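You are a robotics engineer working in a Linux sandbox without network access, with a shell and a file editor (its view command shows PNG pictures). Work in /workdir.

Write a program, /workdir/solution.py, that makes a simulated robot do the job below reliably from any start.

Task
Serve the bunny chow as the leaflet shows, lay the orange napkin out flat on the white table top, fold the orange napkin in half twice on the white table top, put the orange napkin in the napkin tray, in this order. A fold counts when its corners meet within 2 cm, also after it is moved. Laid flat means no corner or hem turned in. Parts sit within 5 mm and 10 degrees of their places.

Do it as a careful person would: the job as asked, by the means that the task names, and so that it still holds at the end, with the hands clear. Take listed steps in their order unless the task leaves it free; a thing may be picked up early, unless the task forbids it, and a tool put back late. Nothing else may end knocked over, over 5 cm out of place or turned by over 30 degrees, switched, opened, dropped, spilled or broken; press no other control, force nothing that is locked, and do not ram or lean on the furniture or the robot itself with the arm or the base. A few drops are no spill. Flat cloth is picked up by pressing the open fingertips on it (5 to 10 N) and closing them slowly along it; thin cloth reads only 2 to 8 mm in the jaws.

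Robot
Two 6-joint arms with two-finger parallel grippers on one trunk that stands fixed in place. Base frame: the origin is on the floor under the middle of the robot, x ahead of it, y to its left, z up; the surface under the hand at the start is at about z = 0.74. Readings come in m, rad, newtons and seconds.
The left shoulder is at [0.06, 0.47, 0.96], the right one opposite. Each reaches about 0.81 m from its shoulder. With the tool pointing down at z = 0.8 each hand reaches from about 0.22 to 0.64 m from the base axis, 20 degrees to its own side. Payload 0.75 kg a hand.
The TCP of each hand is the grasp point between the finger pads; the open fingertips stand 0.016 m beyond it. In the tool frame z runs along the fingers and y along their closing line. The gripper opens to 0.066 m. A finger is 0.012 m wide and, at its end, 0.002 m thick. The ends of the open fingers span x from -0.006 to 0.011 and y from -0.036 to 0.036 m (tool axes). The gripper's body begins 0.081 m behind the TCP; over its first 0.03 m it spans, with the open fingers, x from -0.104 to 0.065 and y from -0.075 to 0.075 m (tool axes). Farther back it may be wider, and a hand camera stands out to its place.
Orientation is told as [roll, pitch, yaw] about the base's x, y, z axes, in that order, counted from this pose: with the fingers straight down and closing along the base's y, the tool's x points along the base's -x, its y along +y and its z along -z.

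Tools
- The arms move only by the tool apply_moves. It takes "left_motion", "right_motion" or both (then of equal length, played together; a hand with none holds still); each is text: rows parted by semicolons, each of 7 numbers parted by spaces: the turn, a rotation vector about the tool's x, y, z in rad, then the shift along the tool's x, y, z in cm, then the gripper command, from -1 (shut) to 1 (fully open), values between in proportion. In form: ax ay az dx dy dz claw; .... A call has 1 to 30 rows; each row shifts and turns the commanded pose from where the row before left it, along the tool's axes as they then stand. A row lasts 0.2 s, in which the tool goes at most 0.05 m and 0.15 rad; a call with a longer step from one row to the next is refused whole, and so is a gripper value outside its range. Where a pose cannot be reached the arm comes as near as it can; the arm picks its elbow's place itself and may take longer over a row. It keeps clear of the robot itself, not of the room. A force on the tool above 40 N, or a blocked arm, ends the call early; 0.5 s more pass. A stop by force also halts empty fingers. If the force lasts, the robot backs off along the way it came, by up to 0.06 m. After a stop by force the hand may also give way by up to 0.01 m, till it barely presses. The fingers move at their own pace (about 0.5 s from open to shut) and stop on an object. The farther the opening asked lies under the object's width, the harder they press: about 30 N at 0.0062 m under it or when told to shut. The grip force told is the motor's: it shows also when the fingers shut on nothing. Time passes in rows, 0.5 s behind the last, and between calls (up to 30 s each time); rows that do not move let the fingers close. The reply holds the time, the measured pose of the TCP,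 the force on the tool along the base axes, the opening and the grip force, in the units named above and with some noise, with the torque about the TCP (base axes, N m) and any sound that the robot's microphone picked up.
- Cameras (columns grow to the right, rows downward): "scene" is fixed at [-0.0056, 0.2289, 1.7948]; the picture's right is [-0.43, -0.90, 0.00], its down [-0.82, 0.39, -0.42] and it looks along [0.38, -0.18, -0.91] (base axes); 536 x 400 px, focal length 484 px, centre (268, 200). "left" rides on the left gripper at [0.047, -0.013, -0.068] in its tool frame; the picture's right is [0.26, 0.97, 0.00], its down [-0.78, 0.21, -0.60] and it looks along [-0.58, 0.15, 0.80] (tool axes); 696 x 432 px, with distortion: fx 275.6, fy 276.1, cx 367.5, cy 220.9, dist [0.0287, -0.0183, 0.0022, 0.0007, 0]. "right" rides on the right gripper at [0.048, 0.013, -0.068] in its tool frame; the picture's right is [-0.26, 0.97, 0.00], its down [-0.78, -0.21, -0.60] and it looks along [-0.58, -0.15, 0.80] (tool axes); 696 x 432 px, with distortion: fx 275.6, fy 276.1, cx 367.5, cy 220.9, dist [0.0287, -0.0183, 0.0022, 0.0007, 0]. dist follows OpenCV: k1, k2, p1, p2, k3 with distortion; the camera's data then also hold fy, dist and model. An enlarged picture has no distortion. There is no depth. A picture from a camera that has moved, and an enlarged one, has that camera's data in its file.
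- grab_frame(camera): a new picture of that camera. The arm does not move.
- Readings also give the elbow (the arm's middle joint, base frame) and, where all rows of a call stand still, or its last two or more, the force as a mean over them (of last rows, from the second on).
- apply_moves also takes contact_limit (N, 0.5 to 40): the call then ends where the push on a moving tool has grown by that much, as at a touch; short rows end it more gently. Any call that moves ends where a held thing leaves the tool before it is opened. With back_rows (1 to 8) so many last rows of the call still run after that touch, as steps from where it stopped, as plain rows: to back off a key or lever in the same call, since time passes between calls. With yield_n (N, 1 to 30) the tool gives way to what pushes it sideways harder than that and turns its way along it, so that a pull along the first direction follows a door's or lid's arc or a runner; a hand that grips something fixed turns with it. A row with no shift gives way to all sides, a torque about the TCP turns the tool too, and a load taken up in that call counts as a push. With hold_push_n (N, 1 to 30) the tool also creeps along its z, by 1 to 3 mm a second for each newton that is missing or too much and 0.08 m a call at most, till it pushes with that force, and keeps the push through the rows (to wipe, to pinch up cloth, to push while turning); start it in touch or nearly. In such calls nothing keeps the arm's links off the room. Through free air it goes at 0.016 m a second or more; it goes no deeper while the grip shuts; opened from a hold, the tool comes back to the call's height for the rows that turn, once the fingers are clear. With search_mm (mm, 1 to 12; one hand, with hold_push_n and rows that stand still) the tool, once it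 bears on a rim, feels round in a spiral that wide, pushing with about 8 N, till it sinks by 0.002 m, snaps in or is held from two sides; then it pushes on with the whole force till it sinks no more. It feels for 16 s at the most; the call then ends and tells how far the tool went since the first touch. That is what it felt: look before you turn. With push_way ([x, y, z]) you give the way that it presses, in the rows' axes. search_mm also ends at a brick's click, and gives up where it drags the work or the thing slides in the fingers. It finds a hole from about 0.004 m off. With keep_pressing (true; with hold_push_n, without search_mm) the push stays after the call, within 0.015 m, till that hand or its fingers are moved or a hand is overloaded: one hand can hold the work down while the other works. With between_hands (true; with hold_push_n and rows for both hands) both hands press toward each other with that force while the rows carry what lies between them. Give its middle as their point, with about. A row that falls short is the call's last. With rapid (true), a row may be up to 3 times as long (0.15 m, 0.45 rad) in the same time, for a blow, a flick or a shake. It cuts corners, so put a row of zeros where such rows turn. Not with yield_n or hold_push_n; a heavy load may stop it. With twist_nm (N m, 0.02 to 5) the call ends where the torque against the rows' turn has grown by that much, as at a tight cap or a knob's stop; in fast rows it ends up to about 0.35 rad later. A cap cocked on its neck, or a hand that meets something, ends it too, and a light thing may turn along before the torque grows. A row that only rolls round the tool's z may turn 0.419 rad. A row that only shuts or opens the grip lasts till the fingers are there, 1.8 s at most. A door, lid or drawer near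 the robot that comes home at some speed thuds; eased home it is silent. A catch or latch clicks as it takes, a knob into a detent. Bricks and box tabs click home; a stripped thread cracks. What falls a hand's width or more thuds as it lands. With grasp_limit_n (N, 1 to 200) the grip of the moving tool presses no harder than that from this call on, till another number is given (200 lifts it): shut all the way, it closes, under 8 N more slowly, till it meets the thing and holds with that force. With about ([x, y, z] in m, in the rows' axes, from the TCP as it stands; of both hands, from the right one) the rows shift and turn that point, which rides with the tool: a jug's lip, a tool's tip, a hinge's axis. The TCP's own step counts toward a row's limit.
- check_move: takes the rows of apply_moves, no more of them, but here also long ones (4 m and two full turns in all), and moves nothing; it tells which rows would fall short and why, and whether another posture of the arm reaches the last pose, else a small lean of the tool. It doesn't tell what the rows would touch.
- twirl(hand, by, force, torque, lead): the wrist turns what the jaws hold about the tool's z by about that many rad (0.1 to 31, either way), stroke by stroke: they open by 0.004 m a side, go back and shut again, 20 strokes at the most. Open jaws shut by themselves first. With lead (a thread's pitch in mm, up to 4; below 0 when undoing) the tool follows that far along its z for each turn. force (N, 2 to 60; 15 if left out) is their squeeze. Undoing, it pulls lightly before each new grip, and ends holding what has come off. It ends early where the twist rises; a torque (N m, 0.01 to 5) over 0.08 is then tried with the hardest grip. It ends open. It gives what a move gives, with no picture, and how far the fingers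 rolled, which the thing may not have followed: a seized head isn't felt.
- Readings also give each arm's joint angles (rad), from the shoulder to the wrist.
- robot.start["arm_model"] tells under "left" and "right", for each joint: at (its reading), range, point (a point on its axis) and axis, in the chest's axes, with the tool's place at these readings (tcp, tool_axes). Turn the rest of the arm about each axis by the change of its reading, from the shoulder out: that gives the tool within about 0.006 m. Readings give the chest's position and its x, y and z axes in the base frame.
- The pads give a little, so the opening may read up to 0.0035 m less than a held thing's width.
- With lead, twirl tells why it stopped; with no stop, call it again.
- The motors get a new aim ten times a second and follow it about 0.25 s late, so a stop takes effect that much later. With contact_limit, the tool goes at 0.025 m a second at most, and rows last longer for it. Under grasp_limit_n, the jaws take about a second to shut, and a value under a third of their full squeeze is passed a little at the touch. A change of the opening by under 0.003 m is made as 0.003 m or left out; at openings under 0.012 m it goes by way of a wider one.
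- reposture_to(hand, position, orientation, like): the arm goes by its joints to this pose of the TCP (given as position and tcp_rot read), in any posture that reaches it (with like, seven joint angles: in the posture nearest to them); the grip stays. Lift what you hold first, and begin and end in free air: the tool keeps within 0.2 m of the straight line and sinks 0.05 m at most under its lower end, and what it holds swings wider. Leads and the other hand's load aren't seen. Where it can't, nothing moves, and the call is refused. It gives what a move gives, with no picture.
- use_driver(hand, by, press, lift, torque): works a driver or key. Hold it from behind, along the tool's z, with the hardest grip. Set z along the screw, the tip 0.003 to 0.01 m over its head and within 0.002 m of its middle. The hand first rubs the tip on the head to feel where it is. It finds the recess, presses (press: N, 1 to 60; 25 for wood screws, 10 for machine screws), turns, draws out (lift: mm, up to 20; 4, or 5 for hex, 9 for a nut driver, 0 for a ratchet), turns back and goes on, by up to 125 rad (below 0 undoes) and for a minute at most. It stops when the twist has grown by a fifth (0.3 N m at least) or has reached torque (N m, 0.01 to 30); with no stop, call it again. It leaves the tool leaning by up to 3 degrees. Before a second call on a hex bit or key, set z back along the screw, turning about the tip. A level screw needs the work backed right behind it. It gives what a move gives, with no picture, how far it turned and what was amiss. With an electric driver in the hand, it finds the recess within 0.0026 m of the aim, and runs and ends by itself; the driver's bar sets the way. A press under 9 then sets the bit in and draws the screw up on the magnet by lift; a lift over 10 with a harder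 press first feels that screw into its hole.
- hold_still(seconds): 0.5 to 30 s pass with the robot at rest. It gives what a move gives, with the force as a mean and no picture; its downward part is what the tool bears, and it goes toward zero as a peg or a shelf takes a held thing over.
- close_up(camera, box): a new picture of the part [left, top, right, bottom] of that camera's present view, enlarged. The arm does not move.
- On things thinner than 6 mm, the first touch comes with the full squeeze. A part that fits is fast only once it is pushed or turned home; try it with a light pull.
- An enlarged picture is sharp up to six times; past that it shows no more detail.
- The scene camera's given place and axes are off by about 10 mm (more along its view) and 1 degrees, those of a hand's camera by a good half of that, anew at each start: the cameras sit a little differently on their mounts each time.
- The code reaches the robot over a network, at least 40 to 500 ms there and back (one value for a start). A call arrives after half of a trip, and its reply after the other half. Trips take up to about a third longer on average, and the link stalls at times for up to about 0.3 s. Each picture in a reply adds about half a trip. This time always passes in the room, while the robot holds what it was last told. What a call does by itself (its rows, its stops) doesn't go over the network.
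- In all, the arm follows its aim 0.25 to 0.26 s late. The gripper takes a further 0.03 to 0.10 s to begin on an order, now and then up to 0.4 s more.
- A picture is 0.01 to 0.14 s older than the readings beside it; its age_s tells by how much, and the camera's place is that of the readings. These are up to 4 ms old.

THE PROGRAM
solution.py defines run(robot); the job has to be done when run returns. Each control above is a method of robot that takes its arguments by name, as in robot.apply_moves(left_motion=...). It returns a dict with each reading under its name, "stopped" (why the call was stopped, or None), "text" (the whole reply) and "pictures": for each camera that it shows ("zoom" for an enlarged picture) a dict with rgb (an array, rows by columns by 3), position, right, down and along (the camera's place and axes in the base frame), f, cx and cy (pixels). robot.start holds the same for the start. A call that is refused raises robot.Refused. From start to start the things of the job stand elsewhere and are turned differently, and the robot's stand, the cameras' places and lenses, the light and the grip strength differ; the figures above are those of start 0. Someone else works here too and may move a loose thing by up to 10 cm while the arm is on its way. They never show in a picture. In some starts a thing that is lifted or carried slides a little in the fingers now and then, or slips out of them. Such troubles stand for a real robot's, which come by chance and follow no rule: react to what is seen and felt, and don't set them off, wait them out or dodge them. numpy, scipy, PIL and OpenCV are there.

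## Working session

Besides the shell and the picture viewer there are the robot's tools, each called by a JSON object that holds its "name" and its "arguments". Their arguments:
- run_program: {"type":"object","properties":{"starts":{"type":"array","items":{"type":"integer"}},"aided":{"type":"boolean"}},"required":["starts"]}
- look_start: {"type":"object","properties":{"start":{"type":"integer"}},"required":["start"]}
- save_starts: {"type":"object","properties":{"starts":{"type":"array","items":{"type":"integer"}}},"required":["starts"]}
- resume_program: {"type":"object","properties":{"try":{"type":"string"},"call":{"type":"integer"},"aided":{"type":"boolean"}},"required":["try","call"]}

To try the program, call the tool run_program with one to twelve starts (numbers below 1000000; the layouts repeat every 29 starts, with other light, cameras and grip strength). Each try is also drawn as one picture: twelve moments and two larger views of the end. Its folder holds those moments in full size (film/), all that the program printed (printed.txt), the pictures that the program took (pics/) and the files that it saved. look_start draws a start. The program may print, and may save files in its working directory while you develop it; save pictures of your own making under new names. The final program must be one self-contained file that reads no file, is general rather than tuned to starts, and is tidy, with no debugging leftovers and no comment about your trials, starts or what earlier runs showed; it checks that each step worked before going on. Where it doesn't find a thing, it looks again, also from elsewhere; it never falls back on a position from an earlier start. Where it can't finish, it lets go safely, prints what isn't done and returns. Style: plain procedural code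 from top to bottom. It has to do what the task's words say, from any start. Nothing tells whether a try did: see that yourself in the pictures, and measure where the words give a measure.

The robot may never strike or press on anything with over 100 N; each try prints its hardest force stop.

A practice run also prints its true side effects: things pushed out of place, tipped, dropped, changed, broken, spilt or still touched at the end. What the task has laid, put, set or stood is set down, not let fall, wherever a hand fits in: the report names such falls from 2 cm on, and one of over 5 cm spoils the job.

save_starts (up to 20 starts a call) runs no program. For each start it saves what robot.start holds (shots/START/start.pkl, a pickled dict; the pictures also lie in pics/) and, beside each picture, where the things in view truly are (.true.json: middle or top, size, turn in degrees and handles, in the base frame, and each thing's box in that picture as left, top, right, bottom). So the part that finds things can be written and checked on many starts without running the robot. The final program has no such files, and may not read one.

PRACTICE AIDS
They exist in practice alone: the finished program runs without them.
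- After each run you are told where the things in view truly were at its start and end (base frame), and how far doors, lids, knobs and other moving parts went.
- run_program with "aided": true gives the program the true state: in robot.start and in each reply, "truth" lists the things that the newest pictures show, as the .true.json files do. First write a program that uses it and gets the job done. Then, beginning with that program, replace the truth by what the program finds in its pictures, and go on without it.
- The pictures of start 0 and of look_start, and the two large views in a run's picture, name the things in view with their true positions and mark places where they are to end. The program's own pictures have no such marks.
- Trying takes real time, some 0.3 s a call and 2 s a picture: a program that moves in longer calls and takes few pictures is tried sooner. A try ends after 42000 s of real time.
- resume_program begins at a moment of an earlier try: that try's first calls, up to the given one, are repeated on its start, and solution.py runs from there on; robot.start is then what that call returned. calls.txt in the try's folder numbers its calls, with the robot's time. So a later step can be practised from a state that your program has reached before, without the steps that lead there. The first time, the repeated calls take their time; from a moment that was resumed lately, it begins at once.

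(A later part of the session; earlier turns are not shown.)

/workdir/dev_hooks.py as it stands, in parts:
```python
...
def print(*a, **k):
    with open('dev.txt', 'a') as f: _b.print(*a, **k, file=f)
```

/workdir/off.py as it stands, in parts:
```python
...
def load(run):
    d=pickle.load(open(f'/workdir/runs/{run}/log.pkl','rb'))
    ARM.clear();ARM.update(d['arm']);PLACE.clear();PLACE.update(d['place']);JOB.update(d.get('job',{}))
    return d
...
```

```bash
cd /workdir; cat src/p2_sight.py
```

```text
# ---------------------------------------------------------------- pictures

def camera_axes(picture):
    u, _, v = np.linalg.svd(np.array([picture["right"], picture["down"], picture["along"]], float).T)
    return u @ v


def camera_at(hand, tcp, axes, fault):
    """Place and axes of a hand's camera when its tool is here."""
    offset, mounted = ARM[hand]["mount"]
    return tcp + axes @ (offset + fault[9:12]), axes @ spin(fault[12:15]) @ mounted


def project(view, points):
    local = (points - view["eye"]) @ view["axes"]
    return local[..., :2] / np.maximum(local[..., 2:], 1e-4) * view["focal"] + view["centre"]


def ground_point(view, pixels, z):
    """Where the rays through these pixels meet the level z."""
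    ray = at_height((np.asarray(pixels, float) - view["centre"]) / view["focal"], 1.0) @ view["axes"].T
    return view["eye"] + ray * (z - view["eye"][2]) / np.minimum(ray[..., 2:], -1e-3)


def sample(image, pixels, outside=np.nan):
    pixels = np.clip(pixels, -9, 9999).astype(np.float32)
    return cv2.remap(image, pixels[..., 0], pixels[..., 1], cv2.INTER_LINEAR, borderValue=(outside,) * 3)


def finger_points(opening, sign, back):
    """The four corners of a finger's cross-section, so far behind its end (tool frame)."""
    inner, outer = opening / 2 + 0.092 * back, opening / 2 + 0.0017 + 0.407 * back
    near, far, z = 0.0085 + 0.204 * back, -0.0014 - 0.352 * back, TIP[2] - back
    return np.array([[near, sign * outer, z], [near, sign * inner, z], [far, sign * inner, z], [far, sign * outer, z]])


def place_view(view):
    """Work out where a picture was taken from, and which part of it the fingers leave free."""
    hand, fault = view["hand"], ARM[view["hand"]]["fault"]
    tcp, axes = true_tool(hand, view["joints"], fault)
    view["eye"], view["axes"] = camera_at(hand, tcp, axes, fault)
    view["tool"] = (tcp + axes @ TIP, axes)
    free = view["inside"].copy()
    for sign in (-1, 1):
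        wedge = np.vstack([finger_points(view["gap"], sign, back) for back in (0.0, 0.07)])
        root = np.vstack([finger_points(view["gap"], sign, back) for back in (0.033, 0.07)])
        root = np.vstack([root, finger_points(view["gap"] + 0.03, sign, 0.047), finger_points(view["gap"] + 0.05, sign, 0.06)])
        for points in (wedge, root):
            outline = cv2.convexHull(np.clip(project(view, tcp + points @ axes.T), -3000, 3000).astype(np.int32))
            cv2.fillConvexPoly(free, outline, 0)
    view["free"] = cv2.erode(free, np.ones((7, 7), np.uint8)) > 0
    return view


def table_colour(rgb, cast):
    """The colour of the white table in this picture; cast is its hue, if that is known."""
    pixels = cv2.blur(rgb, (5, 5))[::4, ::4].reshape(-1, 3) + 1.0
    if cast is not None:
        grey = np.ptp(np.log(pixels / cast), axis=1) < 0.07
        grey &= pixels[:, 1] > 0.5 * cast[1]
        if grey.mean() < 0.1:
            return cast
        pixels = pixels[grey]
    colour = np.median(pixels[pixels[:, 2] >= np.percentile(pixels[:, 2], 75)], 0)
    return colour if cast is None else cast / cast[1] * colour[1]


def make_view(hand, picture):
    """A hand camera's picture, freed of distortion and measured against the table's colour.
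    'tone' holds brightness, redness and yellowness as differences, 'hue' as log ratios."""
    focal = np.array([picture["f"], picture.get("fy", picture["f"])], float)
    centre = np.array([picture["cx"], picture["cy"]], float)
    matrix = np.array([[focal[0], 0, centre[0]], [0, focal[1], centre[1]], [0, 0, 1]])
    dist = np.array(picture.get("dist", np.zeros(5)), float)
    rgb = cv2.undistort(picture["rgb"], matrix, dist)
    inside = (cv2.undistort(np.full(rgb.shape[:2], 255, np.uint8), matrix, dist) == 255).astype(np.uint8)
    white = table_colour(rgb, ARM[hand]["white"])
    level = (cv2.GaussianBlur(rgb.astype(np.float32), (0, 0), 0.7) / white).astype(np.float32)
    mix = np.array([[0, 1, 0], [1, -1, 0], [0, 1, -1]], np.float32)
    offset, mounted = ARM[hand]["mount"]
    axes = camera_axes(picture) @ mounted.T
    return place_view(dict(hand=hand, rgb=rgb, inside=inside, focal=focal, centre=centre, gap=gap(hand), white=white,
                           tone=cv2.transform(level, mix), hue=cv2.transform(np.log(level + 0.045), mix),
                           joints=inverse(hand, picture["position"] - axes @ offset, axes)))


def look(hand):
    """A picture taken once the hand has come to rest."""
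    tcp, axes = read_tool(hand, JOB["reply"])
    last = tcp + axes @ ARM[hand]["mount"][0]
    for _ in range(4):
        picture = JOB["robot"].grab_frame(camera=hand)["pictures"][hand]
        moved, last = length(last - picture["position"]), np.array(picture["position"])
        if moved < 0.0007:
            break
    return make_view(hand, picture)


def look_closer(view, points):
    """An enlarged picture of the part of a view that shows these points."""
    pixels, size = project(view, points), np.array(view["rgb"].shape[1::-1])
    half = np.clip(np.max((np.ptp(pixels, axis=0) + 30) / size), 0.25, 1.0) * size / 2
    middle = np.clip((pixels.min(0) + pixels.max(0)) / 2, half, size - half)
    box = np.r_[middle - half, middle + half].round().astype(int).tolist()
    return make_view(view["hand"], JOB["robot"].close_up(camera=view["hand"], box=box)["pictures"]["zoom"])


def shown(view, points):
    """The share of these points that lie in the free part of the picture."""
    return float(sample(view["free"].astype(np.float32), project(view, points)[None], 0.0).mean())


def between(value, low, high, soft):
    return np.clip(np.minimum(value - low, high - value) / soft + 0.5, 0, 1)


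def likeness(view, stuff):
    """From 0 to 1: how much each pixel looks like this stuff; NaN where the fingers are."""
    light, red, yellow = np.moveaxis(view["hue"], -1, 0)
    if stuff == "table":
        like = between(np.hypot(red, yellow), -1, 0.055, 0.04) * between(light, -0.9, 9, 0.3)
    elif stuff == "dark wood":
        like = between(red, 0.07, 0.36, 0.06) * between(yellow - red, -0.25, 0.03, 0.06) * between(light, -9, -0.35, 0.2)
    elif stuff == "pale wood":
        like = between(red, 0.09, 0.29, 0.05) * between(yellow - red, 0.07, 0.33, 0.06) * between(light, -1.1, 9, 0.2)
    elif stuff == "bread":
        like = between(red, 0.012, 0.1, 0.025) * between(yellow, 0.075, 0.25, 0.04) * between(light, -0.7, 9, 0.2)
    elif stuff == "orange":
        like = between(red, 0.28, 9, 0.1) * between(yellow, 0.3, 9, 0.1) * between(light, -1.3, 9, 0.2)
    elif stuff == "cloth":
        near = cv2.dilate(((red > 0.33) & (yellow > 0.2) & (light > -1.9)).astype(np.uint8), np.ones((15, 15), np.uint8))
        like = near * between(red, 0.12, 9, 0.1) * between(yellow, 0.06, 9, 0.04)
    elif stuff == "chutney":
        like = between(red, 0.15, 9, 0.1) * between(red - yellow, 0.1, 9, 0.1) * between(light, -9, -0.9, 0.3)
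    else:
        like = between(red, -0.09, -0.008, 0.016) * between(yellow, 0.04, 0.2, 0.03) * between(light, -0.7, 9, 0.2)
    return np.where(view["free"], like, np.nan).astype(np.float32)


def grid(low, high, step):
    """Points of a level grid: rows run along x, columns along y."""
    return np.stack(np.meshgrid(*(np.arange(a, b, step) for a, b in zip(low, high)), indexing="ij"), -1)


def from_above(views, images, points):
    """The mean of what the pictures show at these points; NaN where none shows them."""
    total = weight = 0.0
    for view, image in zip(views, images):
        seen = sample(image, project(view, points))
        steep = (unit(view["eye"] - points)[..., 2] ** 4) * ~np.isnan(seen) * ~behind_leaflet(view["eye"], points)
        total, weight = total + np.nan_to_num(seen) * steep, weight + steep
    return np.where(weight > 0.02, total / np.maximum(weight, 1e-9), np.nan).astype(np.float32)


# ---------------------------------------------------------------- the things' shapes

def rounded(half_x, half_y, radius, centre=(0.0, 0.0)):
    """A rectangle with round corners, anticlockwise; a circle where all three sizes agree."""
    angles = (np.arange(4)[:, None] + np.linspace(0, 1, 11)) * np.pi / 2
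    corners = np.array([[1, 1], [-1, 1], [-1, -1], [1, -1]]) * [half_x - radius, half_y - radius]
    points = (corners[:, None] + radius * way(angles)).reshape(-1, 2) + centre
    return points[length(points - np.roll(points, 1, 0)) > 1e-6]


def circle(radius, centre=(0.0, 0.0)):
    return rounded(radius, radius, radius, centre)


def edge_points(loop, contrast, step):
    """Rows of [point, direction, contrast] along a closed anticlockwise loop in space.
    The contrast weighs how brightness, redness and yellowness differ inside from outside; NaN is any way."""
    ends = np.vstack([loop, loop[:1]])
    run = np.r_[0, np.cumsum(length(np.diff(ends, axis=0)))]
    along = np.arange(step / 2, run[-1], step)
    piece = np.searchsorted(run, along) - 1
    direction = unit(ends[piece + 1] - ends[piece])
    points = ends[piece] + direction * (along - run[piece])[:, None]
    return np.c_[points, direction, np.tile(contrast, (len(along), 1))]


def as_seen(eye, points, z=0.0):
    """Where these points appear on the level z."""
    return eye[:2] + (points[:, :2] - eye[:2]) * ((eye[2] - z) / np.maximum(eye[2] - points[:, 2:3], 1e-3))


def silhouette(eye, *rings):
    """The outline of the convex body spanned by these (loop, height) rings."""
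    points = np.vstack([at_height(loop, z) for loop, z in rings])
    return points[cv2.convexHull(as_seen(eye, points).astype(np.float32), returnPoints=False)[:, 0]]


def depth_in(loop, points):
    """How far these level points lie inside a loop; below 0 outside."""
    loop = (np.asarray(loop)[:, :2] * 1000).astype(np.float32)
    return np.array([cv2.pointPolygonTest(loop, (1000.0 * x, 1000.0 * y), True) for x, y in points]) / 1000


BOARD_TOP = 0.016
SPOON_SLOT = np.array([(-0.0177, -0.063), (0.0515, -0.063), (0.0515, -0.0726), (0.097, -0.0726),
                       (0.097, -0.0394), (0.0515, -0.0394), (0.0515, -0.049), (-0.0177, -0.049)])
# The leaflet's steps in their order: each part's place on the board and the height of its underside.
SEATS = {"loaf": (-0.064, 0.0, 0.009), "plug": (-0.064, 0.0, 0.06), "chutney": (0.076, 0.05, 0.009),
         "carrot": (0.012, 0.05, 0.009), "raita": (0.044, -0.004, 0.009), "spoon": (0.0397, -0.056, 0.009)}
DISHES = ("chutney", "carrot", "raita")
# Half length, half width, corner radius and height.
SIZE = {"board": (0.112, 0.083, 0.01, BOARD_TOP), "tray": (0.1025, 0.1025, 0.012, 0.028),
        "loaf": (0.029, 0.038, 0.004, 0.06), "plug": (0.02, 0.028, 0.005, 0.024),
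        "spoon": (0.0555, 0.015, 0.012, 0.012), "heap": (0.07, 0.07, 0.07, 0.06),
        **{dish: (0.0222, 0.0222, 0.0222, 0.032) for dish in DISHES}}
FOOTPRINT = {name: rounded(*size[:3]) for name, size in SIZE.items()}
PERIOD = {"board": np.pi, "tray": np.pi / 2, "loaf": np.pi, "plug": np.pi, "spoon": 2 * np.pi}
CAVITY = rounded(0.022, 0.03, 0.0001)
HANDLE = np.array([(-0.0555, -1.0), (-0.02, -1.0), (0.018, -0.8), (0.018, 0.8), (-0.02, 1.0), (-0.0555, 1.0)])
BOWL = circle(1.0) * [0.0205, 0.015]
# Convex bodies, each as (loop, height) rings.
BODIES = {"board": [[(FOOTPRINT["board"], 0.0), (FOOTPRINT["board"], BOARD_TOP)]],
          "tray": [[(FOOTPRINT["tray"] * 0.976, 0.001), (FOOTPRINT["tray"], 0.026)]],
          "loaf": [[(FOOTPRINT["loaf"], 0.0), (FOOTPRINT["loaf"], 0.06)]],
          "plug": [[(rounded(0.02 - inset, 0.028 - inset, 0.005 - inset), z)
                    for inset, z in ((0.002, 0.001), (0.0, 0.005), (0.0, 0.019), (0.002, 0.023))]],
          "spoon": [[(HANDLE * [1, 0.0058 * np.sin(a)], 0.006 - 0.0058 * np.cos(a)) for a in np.arange(1, 6) * np.pi / 6],
                    [(BOWL * 0.75 + [0.035, 0], 0.001), (BOWL + [0.035, 0], 0.009)]],
          **{dish: [[(circle(0.019), 0.0), (FOOTPRINT[dish], 0.031)]] for dish in DISHES}}
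ANY_WAY = (np.nan,) * 3
FILLING = {"chutney": (-2.5, 3, 0), "carrot": (-1, 5, 0), "raita": (2, -4, 6)}


def edges_of(name, eye, bread=ANY_WAY):
    """The edges of a thing that show from this eye, in the thing's frame (origin under its middle)."""
    outlines = [silhouette(eye, *rings) for rings in BODIES[name]]
    if name == "board":
        hollows = [rounded(0.0302, 0.0392, 0.0001, SEATS["loaf"][:2]), SPOON_SLOT] + [circle(0.0202, SEATS[d][:2]) for d in DISHES]
        return np.vstack([edge_points(outlines[0], (-4, 0, 0), 0.004)]
                         + [edge_points(at_height(loop, BOARD_TOP), (-10, 0, 0), 0.004) for loop in hollows])
    if name == "tray":
        return edge_points(outlines[0], (0, 0, 7), 0.005)
    if name == "loaf":
        return np.vstack([edge_points(outlines[0], bread, 0.003), edge_points(at_height(CAVITY, 0.06), (-3, 2, 0), 0.002)])
    if name == "plug":
        return edge_points(outlines[0], bread, 0.002)
    if name == "spoon":
        rows = [edge_points(loop, (0, 2, 6), 0.002) for loop in outlines]
        return np.vstack([mine[depth_in(as_seen(eye, theirs), as_seen(eye, mine)) < -0.001] for mine, theirs in zip(rows, outlines[::-1])])
    mouth = at_height(circle(0.0194), 0.0315)
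    filling = edge_points(at_height(circle(0.0184), 0.023), FILLING[name], 0.002)
    rim = at_height(circle(0.0225), 0.0315) if name == "carrot" else at_height(circle(0.021), 0.0325)
    return np.vstack([filling[depth_in(as_seen(eye, mouth), as_seen(eye, filling)) > 0.001],
                      edge_points(mouth, (-5, 0, 0), 0.002), edge_points(rim, (4, 0, 0), 0.002)])


# ---------------------------------------------------------------- fitting shapes to pictures

def find_edges(view, tone, points, directions, contrasts, reach):
    """Search across each expected edge.  Gives the pixel found, the edge's normal and its strength."""
    pixels = project(view, points)
    along = unit(project(view, points + 0.001 * directions) - pixels)
    normal = np.c_[-along[:, 1], along[:, 0]]
    steps = np.arange(-reach - 1.5, reach + 1.6, 0.5)
    probes = pixels[:, None] + normal[:, None] * steps[:, None]
    profile = sum(sample(tone, probes + side * along[:, None]) for side in (-1.2, 0.0, 1.2)) / 3
    drop, steps = profile[:, :-4] - profile[:, 4:], steps[2:-2]
    drop = np.where(np.isnan(contrasts[:, :1]), length(drop * [3, 5, 7]), (drop * contrasts[:, None]).sum(-1))
    visible = ~np.isnan(drop[:, len(steps) // 2])
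    drop = np.nan_to_num(drop)
    peak = (drop[:, 1:-1] >= drop[:, :-2]) & (drop[:, 1:-1] >= drop[:, 2:])
    best = (peak * np.sqrt(np.clip(drop[:, 1:-1], 0, 2)) * (1 - 0.5 * (steps[1:-1] / reach) ** 2)).argmax(1) + 1
    before, top, after = (drop[np.arange(len(best)), best + k] for k in (-1, 0, 1))
    offset = steps[best] + np.clip(0.25 * (before - after) / np.minimum(before - 2 * top + after, -1e-6), -0.5, 0.5)
    strength = np.where((top > 0.25) & (top >= before) & (top >= after), np.minimum(top, 1.0), 0.0)
    return pixels + normal * offset[:, None], normal, strength * visible, visible


def fit_shape(view, shape, origin, axes, spread, reaches=(8, 4, 2, 2), free=None):
    """Shift and turn a shape (a function of the eye, giving edge rows) onto a picture.
    The spread says how far it may go along and about its own axes.  Gives its origin and axes,
    the share of its visible edges that were met, their number, and the fit's information."""
    tone = np.where((view["free"] if free is None else free)[..., None], view["tone"], np.nan).astype(np.float32)
    prior, moved = np.diag(1 / np.square(spread)), np.zeros(6)
    for reach in reaches:
        edges = shape(axes.T @ (view["eye"] - origin))
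        found, normal, strength, visible = find_edges(view, tone, origin + edges[:, :3] @ axes.T,
                                                    edges[:, 3:6] @ axes.T, edges[:, 6:], reach)
        for _ in range(4):
            points = origin + edges[:, :3] @ axes.T
            local = (points - view["eye"]) @ view["axes"]
            depth = np.maximum(local[:, 2:], 0.01)
            pull = normal * view["focal"] / depth
            pull = np.c_[pull, -(pull * local[:, :2] / depth).sum(1)] @ view["axes"].T @ axes
            jacobian = np.c_[pull, np.cross(edges[:, :3], pull)]
            miss = ((found - project(view, points)) * normal).sum(1) * visible
            scale = max(0.5, reach / 4)
            weight = strength / (1 + (miss / scale) ** 2) / scale ** 2 / 4
            information = jacobian.T @ (jacobian * weight[:, None])
            step = np.linalg.solve(information + prior, jacobian.T @ (weight * miss) - prior @ moved)
            origin, axes, moved = origin + axes @ step[:3], axes @ spin(step[3:]), moved + step
    met = int(((strength > 0) & (np.abs(miss) < 1.0)).sum())
    return dict(origin=origin, axes=axes, share=met / max(visible.sum(), 1), met=met, information=information)


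def fit_thing(view, name, origin, axes, spread, **options):
    bread = (0, 0, 10) if origin[2] < TABLE + 0.005 else (8, 0, 0) if origin[2] > TABLE + 0.04 else ANY_WAY
    return fit_shape(view, lambda eye: edges_of(name, eye, bread), origin, axes, spread, **options)


def lying_at(place):
    return at_height(place, TABLE), turn(2, place[2])


def laid(loop, place):
    """A loop, given in a thing's frame, on the table's plan."""
    return place[:2] + np.asarray(loop) @ turn(2, place[2])[:2, :2].T


def outline(name):
    return at_height(laid(FOOTPRINT[name], PLACE[name]), TABLE)


def place_of(fit):
    return np.r_[fit["origin"][:2], heading(fit["axes"][:, 0])]


# For each thing, its patch of colour: stuff, height, loops, the stuff around it (or any other) and that margin's width.
PATCH = {"board": ("dark wood", BOARD_TOP, [FOOTPRINT["board"]], "table", 0.025),
         "tray": ("pale wood", 0.02, [FOOTPRINT["tray"]], "table", 0.025),
         "loaf": ("orange", 0.058, [CAVITY * 0.95], "bread", 0.007),
         "plug": ("bread", 0.018, [FOOTPRINT["plug"]], None, 0.016),
         "spoon": ("pale wood", 0.007, [HANDLE * [1, 0.0055], BOWL + [0.035, 0]], None, 0.01),
         "chutney": ("chutney", 0.027, [circle(0.017)], None, 0.014),
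         "carrot": ("orange", 0.027, [circle(0.017)], None, 0.014),
         "raita": ("raita", 0.027, [circle(0.017)], None, 0.014)}


def spot(views, name, low, high, level=0.0, avoid=()):
    """The place in this area where the pictures look most like the thing, and a score up to 1."""
    stuff, z, loops, around, width = PATCH[name]
    step = 0.004 if name in ("board", "tray") else 0.002
    half = int((length(FOOTPRINT[name]).max() + width) / step) + 1
    points = at_height(grid(np.asarray(low) - half * step, np.asarray(high) + half * step, step), TABLE + level + z)
    inner = from_above(views, [likeness(view, stuff) for view in views], points)
    outer = from_above(views, [likeness(view, around) for view in views], points) if around else 1 - inner
    inner, outer = np.nan_to_num(inner, nan=0.3), np.nan_to_num(outer, nan=0.5)
    middles = points[half:-half, half:-half]
    allowed = np.all([distance_to(thing, middles)[0] > 0.008 for thing in avoid], axis=0)
    best = (np.r_[np.add(low, high) / 2, 0.0], 0.0)
    for yaw in np.arange(0, PERIOD.get(name, 0.1), 0.1):
        mask = np.zeros((2 * half + 1,) * 2, np.uint8)
        for loop in loops:
            cv2.fillConvexPoly(mask, np.round((laid(loop, np.r_[0, 0, yaw])[:, ::-1] / step + half) * 16).astype(np.int32), 1, shift=4)
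        away = cv2.distanceTransform(1 - mask, cv2.DIST_L2, 3) * step
        score = allowed * 1.0
        for image, kernel in ((inner, mask), (outer, (away > step) & (away < width))):
            score = score * cv2.matchTemplate(image, (kernel / kernel.sum()).astype(np.float32), cv2.TM_CCORR)
        if score.max() > best[1]:
            best = (np.r_[middles[np.unravel_index(score.argmax(), score.shape)][:2], yaw], float(score.max()))
    return best


def without(view, bodies):
    """The free part of a picture, less these (name, origin, axes) bodies."""
    free = view["free"].astype(np.uint8)
    for name, origin, axes in bodies:
        for rings in BODIES[name]:
            points = origin + np.vstack([at_height(loop, z) for loop, z in rings]) @ axes.T
            outline = cv2.convexHull(np.clip(project(view, points), -3000, 3000).astype(np.int32))
            cv2.fillConvexPoly(free, outline, 0)
            cv2.polylines(free, [outline], True, 0, 9)
    return free > 0


def body_of(name):
    origin, axes = lying_at(PLACE[name])
    return name, origin + [0, 0, LEVEL.get(name, 0.0)], axes


def measure(view, name, reach, held=(), tilt=0.008):
    """Find a thing within this reach of its last place and fit its edges.  Gives the fit, if it is sound."""
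    places, level = [PLACE[name]], LEVEL.get(name, 0.0)
    if reach:
        others = [thing for thing in PLACE if thing in PATCH and thing != name and name != "board" and not (level and thing in ("board", "loaf"))]
        guess, score = spot([view], name, PLACE[name][:2] - reach, PLACE[name][:2] + reach, level, others)
        guess[2] = PLACE[name][2] + wrap(guess[2] - PLACE[name][2], PERIOD.get(name, 1e-9))
        places += [guess] * (score > 0.2)
    on_top = [body_of(part) for part in on_board() if name == "board" or (name, part) == ("loaf", "plug")]
    free = without(view, [*held, *on_top])
    spread = [0.01, 0.01, 0.002 + tilt / 30, tilt, tilt, 0.1 if name in PERIOD else 0.001]
    fit = max((fit_thing(view, name, at_height(place, TABLE + level), turn(2, place[2]), spread, reaches=(14, 8, 4, 2, 2), free=free)
               for place in places), key=lambda fit: fit["met"])
    if fit["share"] < 0.5 or fit["met"] * fit["share"] < (30 if name in ("board", "tray") else 18):
        return None
    settle(name, place_of(fit))
    return fit


def on_board():
    return [part for part in LEVEL if LEVEL[part]]


def settle(name, place):
    """Note a thing's place; the parts on the board go with the board."""
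    place = np.r_[place[:2], PLACE[name][2] + wrap(place[2] - PLACE[name][2])]
    if name == "board":
        for part in on_board():
            PLACE[part] = np.r_[laid(own_frame(PLACE[name], PLACE[part]), place), PLACE[part][2] + place[2] - PLACE[name][2]]
    PLACE[name] = place


def own_frame(place, points):
    return (points[..., :2] - place[:2]) @ turn(2, place[2])[:2, :2]


def distance_to(name, points):
    """How far these points lie beside a thing, and how far above it."""
    half_x, half_y, radius, height = SIZE[name]
    beyond = np.abs(own_frame(PLACE[name], points)) - [half_x - radius, half_y - radius]
    beside = length(np.maximum(beyond, 0)) + np.minimum(beyond.max(-1), 0) - radius
    return beside, points[..., 2] - TABLE - LEVEL.get(name, 0.0) - height


# The leaflet leans back from its lower edge, whose middle and direction are its place.
LEAFLET_HALF, LEAFLET_HEIGHT, LEAFLET_SLOPE = 0.21, 0.265, 0.45


def before_leaflet(points):
    return LEAFLET_SLOPE * (points[..., 2] - TABLE) - own_frame(PLACE["leaflet"], points)[..., 0]


def behind_leaflet(eye, points):
    if "leaflet" not in PLACE:
        return np.zeros(points.shape[:-1], bool)
    ahead, beyond = before_leaflet(eye), np.minimum(before_leaflet(points), 0)
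    crossing = eye + (points - eye) * (ahead / (ahead - beyond + 1e-9))[..., None]
    return (beyond < 0) & (np.abs(own_frame(PLACE["leaflet"], crossing)[..., 1]) < LEAFLET_HALF + 0.015)


def find_leaflet(views):
    """Its lower edge shows as the nearest thin dark line of its length on the table."""
    step, best = 0.0015, (0.0, None)
    points = at_height(grid((0.42, -0.7), (0.85, 0.6), step), TABLE + 0.002)
    valleys = []
    for view in views:
        light = cv2.GaussianBlur(sample(np.where(view["free"], view["hue"][..., 0], np.nan), project(view, points)), (5, 3), 0)
        beside = np.minimum(light[:-6], light[6:])
        valleys.append((beside - light[3:-3]) * (beside > -0.6))
    valleys, points = np.array(valleys), points[3:-3]
    seen = (~np.isnan(valleys)).sum(0)
    line_like = np.nan_to_num(np.clip(valleys / 0.08, -0.3, 1)).sum(0) / np.maximum(seen, 1)
    line_like = ndimage.maximum_filter1d(line_like, 3, axis=0).astype(np.float32)
    span = int(2 * LEAFLET_HALF / step)
    for yaw in np.arange(-0.3, 0.3, 0.008):
        shear = np.array([[1, 0, 0], [-np.tan(yaw), 1, np.tan(yaw) * points.shape[1] / 2]])
        straight = cv2.warpAffine(line_like, shear, line_like.shape[::-1], flags=cv2.WARP_INVERSE_MAP | cv2.INTER_LINEAR)
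        score = cv2.blur(straight, (span, 1), borderType=cv2.BORDER_CONSTANT)
        score = score - 0.5 * (cv2.blur(straight, (span + 80, 1), borderType=cv2.BORDER_CONSTANT) * (span + 80) - score * span) / 80
        row, column = np.unravel_index(score.argmax(), score.shape)
        if score.max() > best[0]:
            x, y = points[row, column, :2]
            best = (float(score.max()), np.array([x - np.tan(yaw) * (column - points.shape[1] / 2) * step - 0.003, y, yaw]))
    return best[1], best[0]
```

```bash
cd /workdir; cat runs/050_start14/dev.txt | cut -c1-220 | tail -60; cat m.sh; cat src/p3_survey.py | sed -n 95,170p
```

```text
edge 0.23200000000000012 {'name': 'white table top', 'top': [0.556, 0.04, 0.74], 'size': [1.3, 0.64], 'yaw': -90.0}
checkpoint survey call 47 time 48.2
   grip loaf right [ 0.    0.    0.04  0.   -0.    1.57  0.06] 0.0503 5.7 [-0.8 -0.4 -2. ]
   held loaf 187 0.92 [0.1 0.1 0. ] [-0.2  1.6  0.1]
   aim [ -1.2  -0.8   0.   -3.4 -28.    1.3] (126, 0.89)
   pressed [-0.6  0.9  3. ] 2.7   end [-0.9  2.   1.1] -0.4
   seen [1.3 3.2] yaw -0.0 high 2.8 tilt 5.9 share 0.95 0.0
   TRUE loaf [1.  0.2] yaw 0 tilt 5 [0.749, 0.816]
   grip loaf right [ 0.    0.    0.04  0.   -0.    1.57  0.06] 0.0503 7.5 [ 0.2 -0.1 -1.7]
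   held loaf 133 0.86 [-0.9  0.1 -1.9] [-0.1 -1.8 -0.3]
   aim [-1.7 -3.8 -1.9 -2.9 31.  -1. ] (125, 0.94)
   pressed [-0.9  1.3  4.2] 2.8   end [-1.9 -0.6 -0.3] -0.4
   seen [0.9 0.2] yaw 0.1 high -0.6 tilt 1.3 share 0.93 0.0
   TRUE loaf [ 0.9 -0.8] yaw 0 tilt 0 [0.749, 0.809]
loaf True 116.8
   grip plug right [0.   0.   0.02 0.12 0.5  1.57 0.04] 0.0355 5.9 [ 0.6  0.2 -0.7]
   held plug 61 0.92 [-1.1  0.2 -1.7] [-0.8 -1.5  0.8]
   aim [-1.7  0.2 -0.9 -3.6 24.9 17.8] (200, 0.98)
   end [ 0.2 -0.4  3.2] 2.9
   seen [ 1.4 -0. ] yaw -0.5 high -0.0 tilt 0.0 share 0.84 0.0
   TRUE plug [3.  1.1] yaw -1 tilt 0 [0.8, 0.824]
plug True 147.6
   grip chutney right [0.   0.   0.02 0.   0.3  3.14 0.04] 0.0418 18.9 [ 2.4  0.4 -0.2]
   held chutney 114 0.8 [ 0.1 -0.1 -0.4] [0.1 0.4 0.1]
   aim [ 1.5  0.5 -0.4  2.9 -7.2  1.4] (133, 0.99)
   pressed [-0.3 -0.9 -0.2] 2.6   end [-0.8 -1.  -0.7] -0.4
   seen [ 0.1 -0.8] yaw 0.0 high -0.2 tilt 0.1 share 0.86 0.0
   TRUE chutney [-0.2 -0.6] yaw 0 tilt 0 [0.749, 0.781]
chutney True 184.0
   grip carrot right [ 0.    0.    0.02  0.   -0.    3.93  0.04] 0.0418 19.6 [-0.7  0.2 -1.9]
   held carrot 100 0.86 [-1.2  0.1  0.3] [-0.1  0.1  0. ]
   aim [ 0.7 -1.1  0.3 -1.4 -1.2 -0.6] (87, 0.91)
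   pressed [-1.  -0.  -0.1] 4.7   end [-0.6  1.1 -0.5] 0.1
   seen [ 0.1 -0.1] yaw 0.0 high -0.1 tilt 0.6 share 0.96 0.0
   TRUE carrot [-0.1 -0.2] yaw 0 tilt 0 [0.749, 0.781]
carrot True 233.3
   grip raita right [0.   0.   0.02 0.   0.1  2.88 0.04] 0.042 19.5 [ 1.6 -0.6 -1.4]
   held raita 79 0.67 [-0.1  0.1 -0.1] [0.  0.2 0. ]
   aim [ 0.   0.6 -0.1  0.6 -4.2  2.8] (90, 1.0)
   pressed [2.2 3.  6.3] 6.6   end [5.  4.  5.4] 2.2
   seen [-5.4  4.7] yaw 0.0 high 5.2 tilt 17.3 share 0.85 0.0
   TRUE raita [-2.   1.3] yaw 0 tilt 18 [0.746, 0.793]
   grip raita right [ 0.    0.    0.02  0.   -0.    3.14  0.04] 0.0265 17.8 [-2.  -1.1 -2.8]
   held raita 7 0.08 [ 6.3 -0.3  0.1] [-0.1 -1.1 -0.2]
   aim [-0.2 -0.3  0.   0.   0.  -2.3] (39, 0.93)
   pressed [-0.3 -0.3  2. ] 3.4   end [-2.  -1.1 -0.3] 1.6
   TRUE raita [3.  1.2] yaw 0 tilt 66 [0.738, 0.806]
raita False 347.2
checkpoint served call 284 time 347.2
['loaf', 'plug', 'chutney', 'carrot'] 284
#!/bin/bash
# m.sh cols height [glob]: montage of the snaps of the newest run
cd /workdir; r=$(ls -d runs/* | tail -1); rm -f v/a.png; python3 - "$1" "$2" $r/${3:-x*}.png <<'P'
import sys,cv2,numpy as np
fs=sys.argv[3:];n=int(sys.argv[1]);H=int(sys.argv[2]);ims=[]
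for f in fs:
    i=cv2.imread(f);i=cv2.resize(i,(int(H*i.shape[1]/i.shape[0]),H),interpolation=cv2.INTER_AREA);cv2.putText(i,f.split('/')[-1][1:-4],(2,14),0,.5,(0,200,0),2);ims.append(i)
rows=[np.hstack(ims[k:k+n]) for k in range(0,len(ims),n)];W=max(r.shape[1] for r in rows)
cv2.imwrite('v/a.png',np.vstack([np.pad(r,((0,0),(0,W-r.shape[1]),(0,0))) for r in rows]))
P
    poses[:, :3] = target - axes @ (offset + distance * ray - TIP)
    return poses


def calibration_poses(hand, name, count):
    """Poses as unlike each other as may be, all of which show this thing."""
    target = at_height(PLACE[name], TABLE)
    angles = np.stack(np.meshgrid([-0.35, 0, 0.35], np.arange(-0.7, 0.6, 0.2),
                                  bearing(hand, target) + np.arange(-1.8, 1.9, 0.45)), -1).reshape(-1, 3)
    poses = np.vstack([aim_camera(hand, target, distance, angles) for distance in (0.26, 0.33)])
    poses = poses[reachable(hand, poses) & (poses[:, 2] > 0.9) & (poses[:, 0] > 0.22) & (poses[:, 0] < 0.44)]
    joints = joints_for(hand, poses) * [2, 2, 2, 1, 1, 0.6]
    chosen = [int(np.abs(poses[:, 3:5]).sum(1).argmin())] if len(poses) else []
    while 0 < len(chosen) < min(count, len(poses)):
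        chosen.append(int(length(joints[:, None] - joints[chosen]).min(1).argmax()))
    return list(poses[chosen][np.argsort(poses[chosen, 5])])


def overview_poses(hand, shift):
    side = SIDE[hand]
    return [np.array([x, side * y + shift, z, 0.0, pitch, -0.26 * side])
            for x, y, z, pitch in ((0.28, 0.3, 1.06, 0.15), (0.39, 0.22, 1.06, 0.05), (0.46, 0.32, 1.06, -0.15))]


def overview(hands, shift):
    """Pictures of the whole table from high up."""
    views = []
    for step in range(3):
        glide({hand: overview_poses(hand, shift * SIDE[hand])[step] for hand in hands}, opening=OPENING)
        views += [look(hand) for hand in hands]
    return views


def find_board_and_tray(views):
    """Find both roughly, and which way round the board lies."""
    for name in ("board", "tray"):
        PLACE[name], score = spot(views, name, (0.15, -0.7), (0.65, 0.8))
        if score < 0.25:
            return False
    PLACE["board"] = max((PLACE["board"] + [0, 0, half] for half in (0, np.pi)), key=lambda place: sum(
        fit_thing(view, "board", *lying_at(place), LOOSE, reaches=(10, 6, 3, 2))["met"] for view in views))
    return True


def survey(shift):
    """Look over the table and calibrate both arms on the fingers, the board and the tray.
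    Gives the pictures taken, or none if they do not agree."""
    views = overview(HANDS, shift)
    for hand in HANDS:
        ARM[hand]["white"] = np.median([view["white"] for view in views if view["hand"] == hand], 0)
    sightings = [s for hand in HANDS for s in sight_fingers(hand, [view for view in views if view["hand"] == hand])]
    if sightings:
        calibrate(sightings)
    if not find_board_and_tray([place_view(view) for view in views]):
        return []
    sightings += [s for view in views for s in sight_things(view)]
    for plan in ({"right": ("board", 6), "left": ("tray", 4)}, {"left": ("board", 4)}):
        if sightings:
            calibrate(sightings)
        poses = {hand: calibration_poses(hand, *plan[hand]) if hand in plan else [rest_pose(hand)] for hand in HANDS}
        for step in range(max(len(p) for p in poses.values())):
            glide({hand: poses[hand][step] for hand in HANDS if step < len(poses[hand])})
            for hand in plan:
                if step < len(poses[hand]):
                    views.append(look(hand))
                    sightings += sight_things(views[-1])
    sound = [s for s, error in zip(sightings, calibrate(sightings)) if error < 9] if sightings else []
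    if len(sound) < 0.7 * len(sightings) or any(sum(s["hand"] == hand for s in sound) < 5 for hand in HANDS):
        return []
    calibrate(sound)
    return [place_view(view) for view in views]
```

```bash
cd /workdir; grep -h -B5 -A1 "TRUE plug" runs/050_start*/dev.txt | cut -c1-150; grep -h "TRUE loaf" runs/050_start*/dev.txt; python3 - <<'P'
import json
d=json.load(open('shots/1/pics/000_scene.true.json')) if __import__('os').path.exists('shots/1/pics/000_scene.true.json') else None
import glob
print(glob.glob('shots/1/*'), glob.glob('shots/1/*/*'))
P
```

```text
   grip plug left [ 0.    0.    0.02 -0.12 -0.6  -1.57  0.04] 0.035 4.9 [ 1.9 -1.4 -0.4]
   held plug 36 0.44 [-2.3  0.5 -0.6] [ 1.  -0.3 -0.3]
   aim [ 2.   0.6  0.  -0.  -0.   2.7] (48, 1.0)
   end [-0.8 -0.1  2.4] 0.7
   seen [-1.2 -1.5] yaw -0.2 high -0.0 tilt 0.1 share 0.69 0.2
   TRUE plug [-2.9 -4. ] yaw 0 tilt 0 [0.8, 0.824]
plug True 177.3
--
   grip plug right [0.   0.   0.02 0.12 0.5  1.57 0.04] 0.0355 5.9 [ 0.6  0.2 -0.7]
   held plug 61 0.92 [-1.1  0.2 -1.7] [-0.8 -1.5  0.8]
   aim [-1.7  0.2 -0.9 -3.6 24.9 17.8] (200, 0.98)
   end [ 0.2 -0.4  3.2] 2.9
   seen [ 1.4 -0. ] yaw -0.5 high -0.0 tilt 0.0 share 0.84 0.0
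   TRUE plug [3.  1.1] yaw -1 tilt 0 [0.8, 0.824]
plug True 147.6
--
   grip plug right [ 0.    0.    0.02  0.   -0.2  -1.57  0.04] 0.0335 6.3 [-0.5 -1.   1.3]
   held plug 64 0.85 [ 0.3 -0.  -2.1] [-0.1  0.4  0.3]
   aim [-3.   1.4 -2.  -2.2 -6.3  5.5] (116, 0.97)
   end [1.3 0.6 2.7] 5.7
   seen [ 1.  -1.4] yaw -0.1 high -0.0 tilt 0.2 share 0.80 0.0
   TRUE plug [ 2.  -2.2] yaw 0 tilt 0 [0.8, 0.824]
plug True 198.2
--
   grip plug right [ 0.    0.    0.02  0.   -0.   -1.57  0.04] 0.0339 4.6 [-1.   0.8 -1. ]
   held plug 71 0.87 [ 0.5 -0.2  0.4] [0.2 1.9 0.5]
   aim [  0.2  -0.4   0.4   2.7 -32.5   8.6] (118, 0.95)
   end [0.  0.1 1.9] 1.5
   seen [-0.8 -2.6] yaw 0.1 high -0.0 tilt 0.1 share 0.69 0.0
   TRUE plug [-2.9 -3.5] yaw 0 tilt 0 [0.8, 0.824]
plug True 166.0
--
   grip plug right [ 0.    0.    0.02  0.   -0.    1.57  0.04] 0.0338 4.3 [ 1.6  1.2 -0.5]
   held plug 65 0.83 [ 2.4 -0.4 -0.1] [-0.3  1.1  0.1]
   aim [ -4.2   0.1  -0.1  -5.  -19.1   2.2] (98, 0.98)
   end [0.8 0.  2.9] 3.0
   seen [-2.   3.8] yaw -0.0 high -0.0 tilt 0.2 share 0.72 0.0
   TRUE plug [-2.9  3.3] yaw 1 tilt 10 [0.8, 0.833]
   grip plug right [ 0.    0.    0.02  0.   -0.    1.57  0.04] 0.0338 4.2 [-0.9 -0.8 -2.1]
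   held plug 62 0.77 [ 0.7 -0.2 -5.5] [ 0.  -7.1  0.4]
   aim [ -2.1  -1.5  -5.7   0.9 122.8   4.7] (81, 0.94)
   end [ 1.3 -0.2  2.2] 6.0
   seen [-1.9  1.8] yaw -0.0 high -0.0 tilt 0.1 share 0.83 0.0
   TRUE plug [-3.9  3.4] yaw 0 tilt 0 [0.8, 0.824]
plug True 146.2
--
   grip plug right [ 0.    0.    0.02  0.   -0.   -1.57  0.04] 0.0354 4.0 [-1.5 -0.5 -2.5]
   held plug 75 0.86 [-0.4 -0.3 -0.1] [ 0.1  0.3 -0.2]
   aim [ 1.7 -0.1 -0.1  2.2 -4.7 -4. ] (72, 0.94)
   end [-0.8  0.1  1.6] 4.1
   seen [ 1.8 -1.9] yaw -0.1 high -0.0 tilt 0.1 share 0.94 0.0
   TRUE plug [ 2.9 -1.9] yaw 0 tilt 0 [0.8, 0.824]
plug True 176.3
   TRUE loaf [ 1.8 -1.5] yaw 0 tilt 0 [0.749, 0.809]
   TRUE loaf [1.  0.2] yaw 0 tilt 5 [0.749, 0.816]
   TRUE loaf [ 0.9 -0.8] yaw 0 tilt 0 [0.749, 0.809]
   TRUE loaf [ 1.2 -4.4] yaw 0 tilt 6 [0.749, 0.816]
   TRUE loaf [ 0.9 -0.3] yaw 0 tilt 0 [0.749, 0.809]
   TRUE loaf [-2.  -1.5] yaw 0 tilt 0 [0.749, 0.809]
   TRUE loaf [-0.   0.2] yaw 1 tilt 0 [0.749, 0.809]
   TRUE loaf [1.  0.2] yaw 0 tilt 0 [0.749, 0.809]
['shots/1/start.pkl', 'shots/1/pics'] ['shots/1/pics/000_scene.png', 'shots/1/pics/000_left.json', 'shots/1/pics/000_left.png', 'shots/1/pics/000_scene.json', 'shots/1/pics/000_scene.true.json', 'shots/1/pics/000_right.true.json', 'shots/1/pics/000_right.png', 'shots/1/pics/000_left.true.json', 'shots/1/pics/000_right.json']
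```

```bash
cd /workdir; for s in 6 15 7; do echo == $s; sed -n '/raita True/,$p' runs/050_start$s/dev.txt | cut -c1-200 | head -40; done
```

```text
== 6
raita True 259.4
   grip spoon left [-0.04  0.    0.    0.    0.4   3.14  0.01] 0.0109 16.7 [ 1.6 -2.3  0.5]
   grip spoon left [0.   0.   0.   0.   0.4  0.   0.01] 0.0099 16.6 [ 1.3 -1.7  0.1]
   held spoon 58 0.89 [-1.  -0.2 -1.4] [ 0.   3.2 -0.3]
   aim [  0.3  -2.1  -1.1  -1.4 -55.1  -3.9] (51, 0.98)
   pressed [ 1.6 -1.4  4.2] 2.3   end [ 1.5 -0.3  2.3] 1.4
   seen [-2.2 -0.1] yaw 0.7 high 5.5 tilt 6.4 share 1.00 0.0
   TRUE spoon [-1.6 -0.1] yaw 1 tilt 4 [0.748, 0.767]
   grip spoon right [-0.03  0.    0.    0.    0.1   3.14  0.01] 0.0104 18.2 [-1.4 -0.7  6.1]
   [257] stop: stopped in row 3 (right hand): the held thing left the tool; the commanded pose is now the measured one [('stopped in row 3 (right hand)', 'the held thing left the tool; the commanded p
   LOST spoon [ 0.4661 -0.0533  0.8172  0.053   0.0852 -1.5153]
   grip spoon right [-0.04  0.    0.    0.   -0.    0.    0.01] 0.0105 16.8 [ 0.3  0.2 -1.4]
   [273] stop: stopped in row 3 (right hand): the force on the tool passed its limit at 40 N (the readings are from after the stop); the commanded pose is now the measured one [('stopped in row 3 (rig
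   LOST spoon [ 0.4619 -0.0722  0.806  -0.0134 -0.0117  1.5856]
   grip spoon right [-0.04  0.    0.    0.   -0.    0.    0.01] 0.0105 16.6 [ 1.  -1.3 -1.6]
   [289] stop: stopped in row 3 (right hand): the held thing left the tool; the commanded pose is now the measured one [('stopped in row 3 (right hand)', 'the held thing left the tool; the commanded p
   LOST spoon [ 0.4551 -0.0789  0.808  -0.0174 -0.0251  1.5369]
   grip spoon right [-0.04  0.    0.    0.   -0.    0.    0.01] 0.0105 16.0 [ 0.6 -1.1 -1.3]
   [304] stop: stopped in row 3 (right hand): the held thing left the tool; the commanded pose is now the measured one [('stopped in row 3 (right hand)', 'the held thing left the tool; the commanded p
   LOST spoon [ 0.4462 -0.0863  0.8083 -0.0044 -0.0153  1.4947]
   grip spoon right [-0.04  0.    0.    0.   -0.    0.    0.01] 0.0105 16.6 [ 0.5 -1.2 -1.7]
   [319] stop: stopped in row 3 (right hand): the held thing left the tool; the commanded pose is now the measured one [('stopped in row 3 (right hand)', 'the held thing left the tool; the commanded p
   LOST spoon [ 0.4397 -0.0941  0.8082 -0.0136 -0.0205  1.4366]
   grip spoon right [-0.04  0.    0.    0.    0.1   0.    0.01] 0.0104 16.2 [ 0.7 -0.6 -0.7]
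   [335] stop: stopped in row 3 (right hand): the held thing left the tool; the commanded pose is now the measured one [('stopped in row 3 (right hand)', 'the held thing left the tool; the commanded p
   LOST spoon [ 0.4386 -0.093   0.8083 -0.0022  0.0922  1.4459]
   grip spoon right [-0.04  0.    0.    0.    0.1   0.    0.01] 0.0104 16.9 [ 0.5  0.  -0.8]
   [351] stop: stopped in row 3 (right hand): the held thing left the tool; the commanded pose is now the measured one [('stopped in row 3 (right hand)', 'the held thing left the tool; the commanded p
   LOST spoon [ 0.4389 -0.0916  0.809   0.0049  0.0887  1.4466]
   grip spoon right [-0.03  0.    0.    0.   -0.1   3.14  0.01] 0.0104 16.0 [ 0.3 -0.7 -0.6]
   [366] stop: stopped in row 3 (right hand): the held thing left the tool; the commanded pose is now the measured one [('stopped in row 3 (right hand)', 'the held thing left the tool; the commanded p
   LOST spoon [ 0.4407 -0.0823  0.8071  0.0174 -0.1709 -1.6997]
   grip spoon right [-0.03  0.    0.    0.   -0.    0.    0.01] 0.0105 16.5 [ 0.9 -0.8 -1.6]
   [382] stop: stopped in row 3 (right hand): the held thing left the tool; the commanded pose is now the measured one [('stopped in row 3 (right hand)', 'the held thing left the tool; the commanded p
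   LOST spoon [ 0.4399 -0.0815  0.8071  0.0107 -0.0191  1.4377]
   grip spoon right [-0.02  0.    0.    0.   -0.    3.14  0.01] 0.0095 17.8 [ 0.6 -0.1 -0.3]
   [397] stop: stopped in row 3 (right hand): the held thing left the tool; the commanded pose is now the measured one [('stopped in row 3 (right hand)', 'the held thing left the tool; the commanded p
   LOST spoon [ 0.4422 -0.0675  0.8091 -0.1029 -0.0453 -1.693 ]
spoon False 582.9
checkpoint served call 402 time 582.9
== 15
raita True 312.1
   grip spoon right [-0.04  0.    0.    0.   -0.    0.    0.01] 0.0108 17.1 [ 0.7  1.4 -0.4]
   held spoon 40 0.89 [-0.6 -0.2 -2.7] [-0.  -0.6  0.2]
   aim [-0.3  0.6 -2.3 -0.8 10.1  1.2] None
   held spoon 42 0.93 [ 0.2  0.1 -0.3] [-0.   0.1  0.1]
   aim [-0.2 -0.2 -0.4 -0.3 -2.3  1.7] (189, 0.97)
   pressed [ 0.  -0.2  1.5] 3.9   end [ 0.6 -0.9 -0.4] -1.7
   seen [ 4.  -1.3] yaw -1.0 high 0.9 tilt 1.2 share 0.96 0.0
   TRUE spoon [ 3.3 -0.8] yaw -1 tilt 0 [0.749, 0.761]
   grip spoon right [-0.04  0.    0.   -0.2  -0.    0.    0.01] 0.0092 20.3 [ 1.7 -0.6  5.6]
   [256] stop: stopped in row 3 (right hand): the held thing left the tool; the commanded pose is now the measured one [('stopped in row 3 (right hand)', 'the held thing left the tool; the commanded p
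   LOST spoon [ 0.238  -0.1228  0.8118 -0.1949 -0.0134 -1.6086]
   [270] stop: stopped in row 1 (right hand): the held thing left the tool; the commanded pose is now the measured one [('stopped in row 1 (right hand)', 'the held thing left the tool; the commanded p
   grip spoon right [-0.04  0.    0.    0.2  -0.1   3.14  0.01] 0.0 14.2 [1.6 1.1 2.4]
   [281] stop: stopped in row 1 (right hand): the held thing left the tool; the commanded pose is now the measured one [('stopped in row 1 (right hand)', 'the held thing left the tool; the commanded p
   grip spoon right [-0.04  0.    0.    0.2  -0.1   3.14  0.01] 0.0 6.4 [1.9 1.2 2.5]
   [293] stop: stopped in row 1 (right hand): the held thing left the tool; the commanded pose is now the measured one [('stopped in row 1 (right hand)', 'the held thing left the tool; the commanded p
   grip spoon right [-0.04  0.    0.    0.2  -0.1   3.14  0.01] 0.0 0.5 [2.2 2.8 2.2]
   [306] stop: stopped in row 1 (right hand): the held thing left the tool; the commanded pose is now the measured one [('stopped in row 1 (right hand)', 'the held thing left the tool; the commanded p
   grip spoon right [-0.04  0.    0.    0.2  -0.1   3.14  0.01] 0.0 26.1 [1.2 1.  2.5]
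   [317] stop: stopped in row 1 (right hand): the held thing left the tool; the commanded pose is now the measured one [('stopped in row 1 (right hand)', 'the held thing left the tool; the commanded p
   grip spoon right [-0.04  0.    0.    0.2  -0.1   3.14  0.01] 0.0 12.4 [0.9 1.5 2.7]
   [329] stop: stopped in row 1 (right hand): the held thing left the tool; the commanded pose is now the measured one [('stopped in row 1 (right hand)', 'the held thing left the tool; the commanded p
   grip spoon right [-0.04  0.    0.    0.2  -0.1   3.14  0.01] 0.0 21.3 [1.5 1.  2.4]
   [341] stop: stopped in row 1 (right hand): the held thing left the tool; the commanded pose is now the measured one [('stopped in row 1 (right hand)', 'the held thing left the tool; the commanded p
   grip spoon right [-0.04  0.    0.    0.2  -0.1   3.14  0.01] 0.0 19.1 [0.6 1.6 2.5]
   [353] stop: stopped in row 1 (right hand): the held thing left the tool; the commanded pose is now the measured one [('stopped in row 1 (right hand)', 'the held thing left the tool; the commanded p
   grip spoon right [-0.04  0.    0.    0.2  -0.1   3.14  0.01] 0.0 22.6 [1.1 1.4 2.4]
   [365] stop: stopped in row 1 (right hand): the held thing left the tool; the commanded pose is now the measured one [('stopped in row 1 (right hand)', 'the held thing left the tool; the commanded p
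   grip spoon right [-0.04  0.    0.    0.2  -0.1   3.14  0.01] 0.0 14.5 [2.  1.4 2.7]
   [377] stop: stopped in row 1 (right hand): the held thing left the tool; the commanded pose is now the measured one [('stopped in row 1 (right hand)', 'the held thing left the tool; the commanded p
   grip spoon right [-0.04  0.    0.    0.2  -0.1   3.14  0.01] 0.0 5.6 [0.8 0.3 2.6]
spoon False 531.5
checkpoint served call 381 time 531.5
['loaf', 'plug', 'chutney', 'carrot', 'raita'] 381
== 7
raita True 322.7
   grip spoon left [-0.03  0.    0.    0.2  -0.    0.    0.01] 0.011 17.7 [ 1.1 -0.3 -0.2]
   [210] stop: stopped in row 6 (left hand): the held thing left the tool; the commanded pose is now the measured one [('stopped in row 6 (left hand)', 'the held thing left the tool; the commanded pos
   LOST spoon [ 0.5135  0.0719  0.8345  0.1538 -0.0242 -2.7727]
   grip spoon left [0.   0.   0.   0.   0.3  0.   0.01] 0.0098 17.9 [-0.7  0.9  1.4]
   grip spoon left [-0.04  0.    0.    0.   -0.    0.    0.01] 0.0109 16.5 [ 0.9  0.6 -1.4]
   held spoon 29 0.81 [ 1.4  0.4 -0.7] [ 0.1  0.1 -0.2]
   aim [-1.7 -0.6 -0.8  1.1 -2.6 -6.8] (47, 1.0)
   pressed [-0.2  0.9  0.5] 8.5   end [ 3.6  3.4 -0.2] 10.2
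   seen [-1.3  1.3] yaw 2.0 high 0.5 tilt 0.6 share 0.87 0.0
   TRUE spoon [-2.3  1.5] yaw 2 tilt 0 [0.749, 0.761]
spoon True 450.8
checkpoint served call 265 time 450.8
['loaf', 'plug', 'chutney', 'carrot', 'raita', 'spoon'] 265
```

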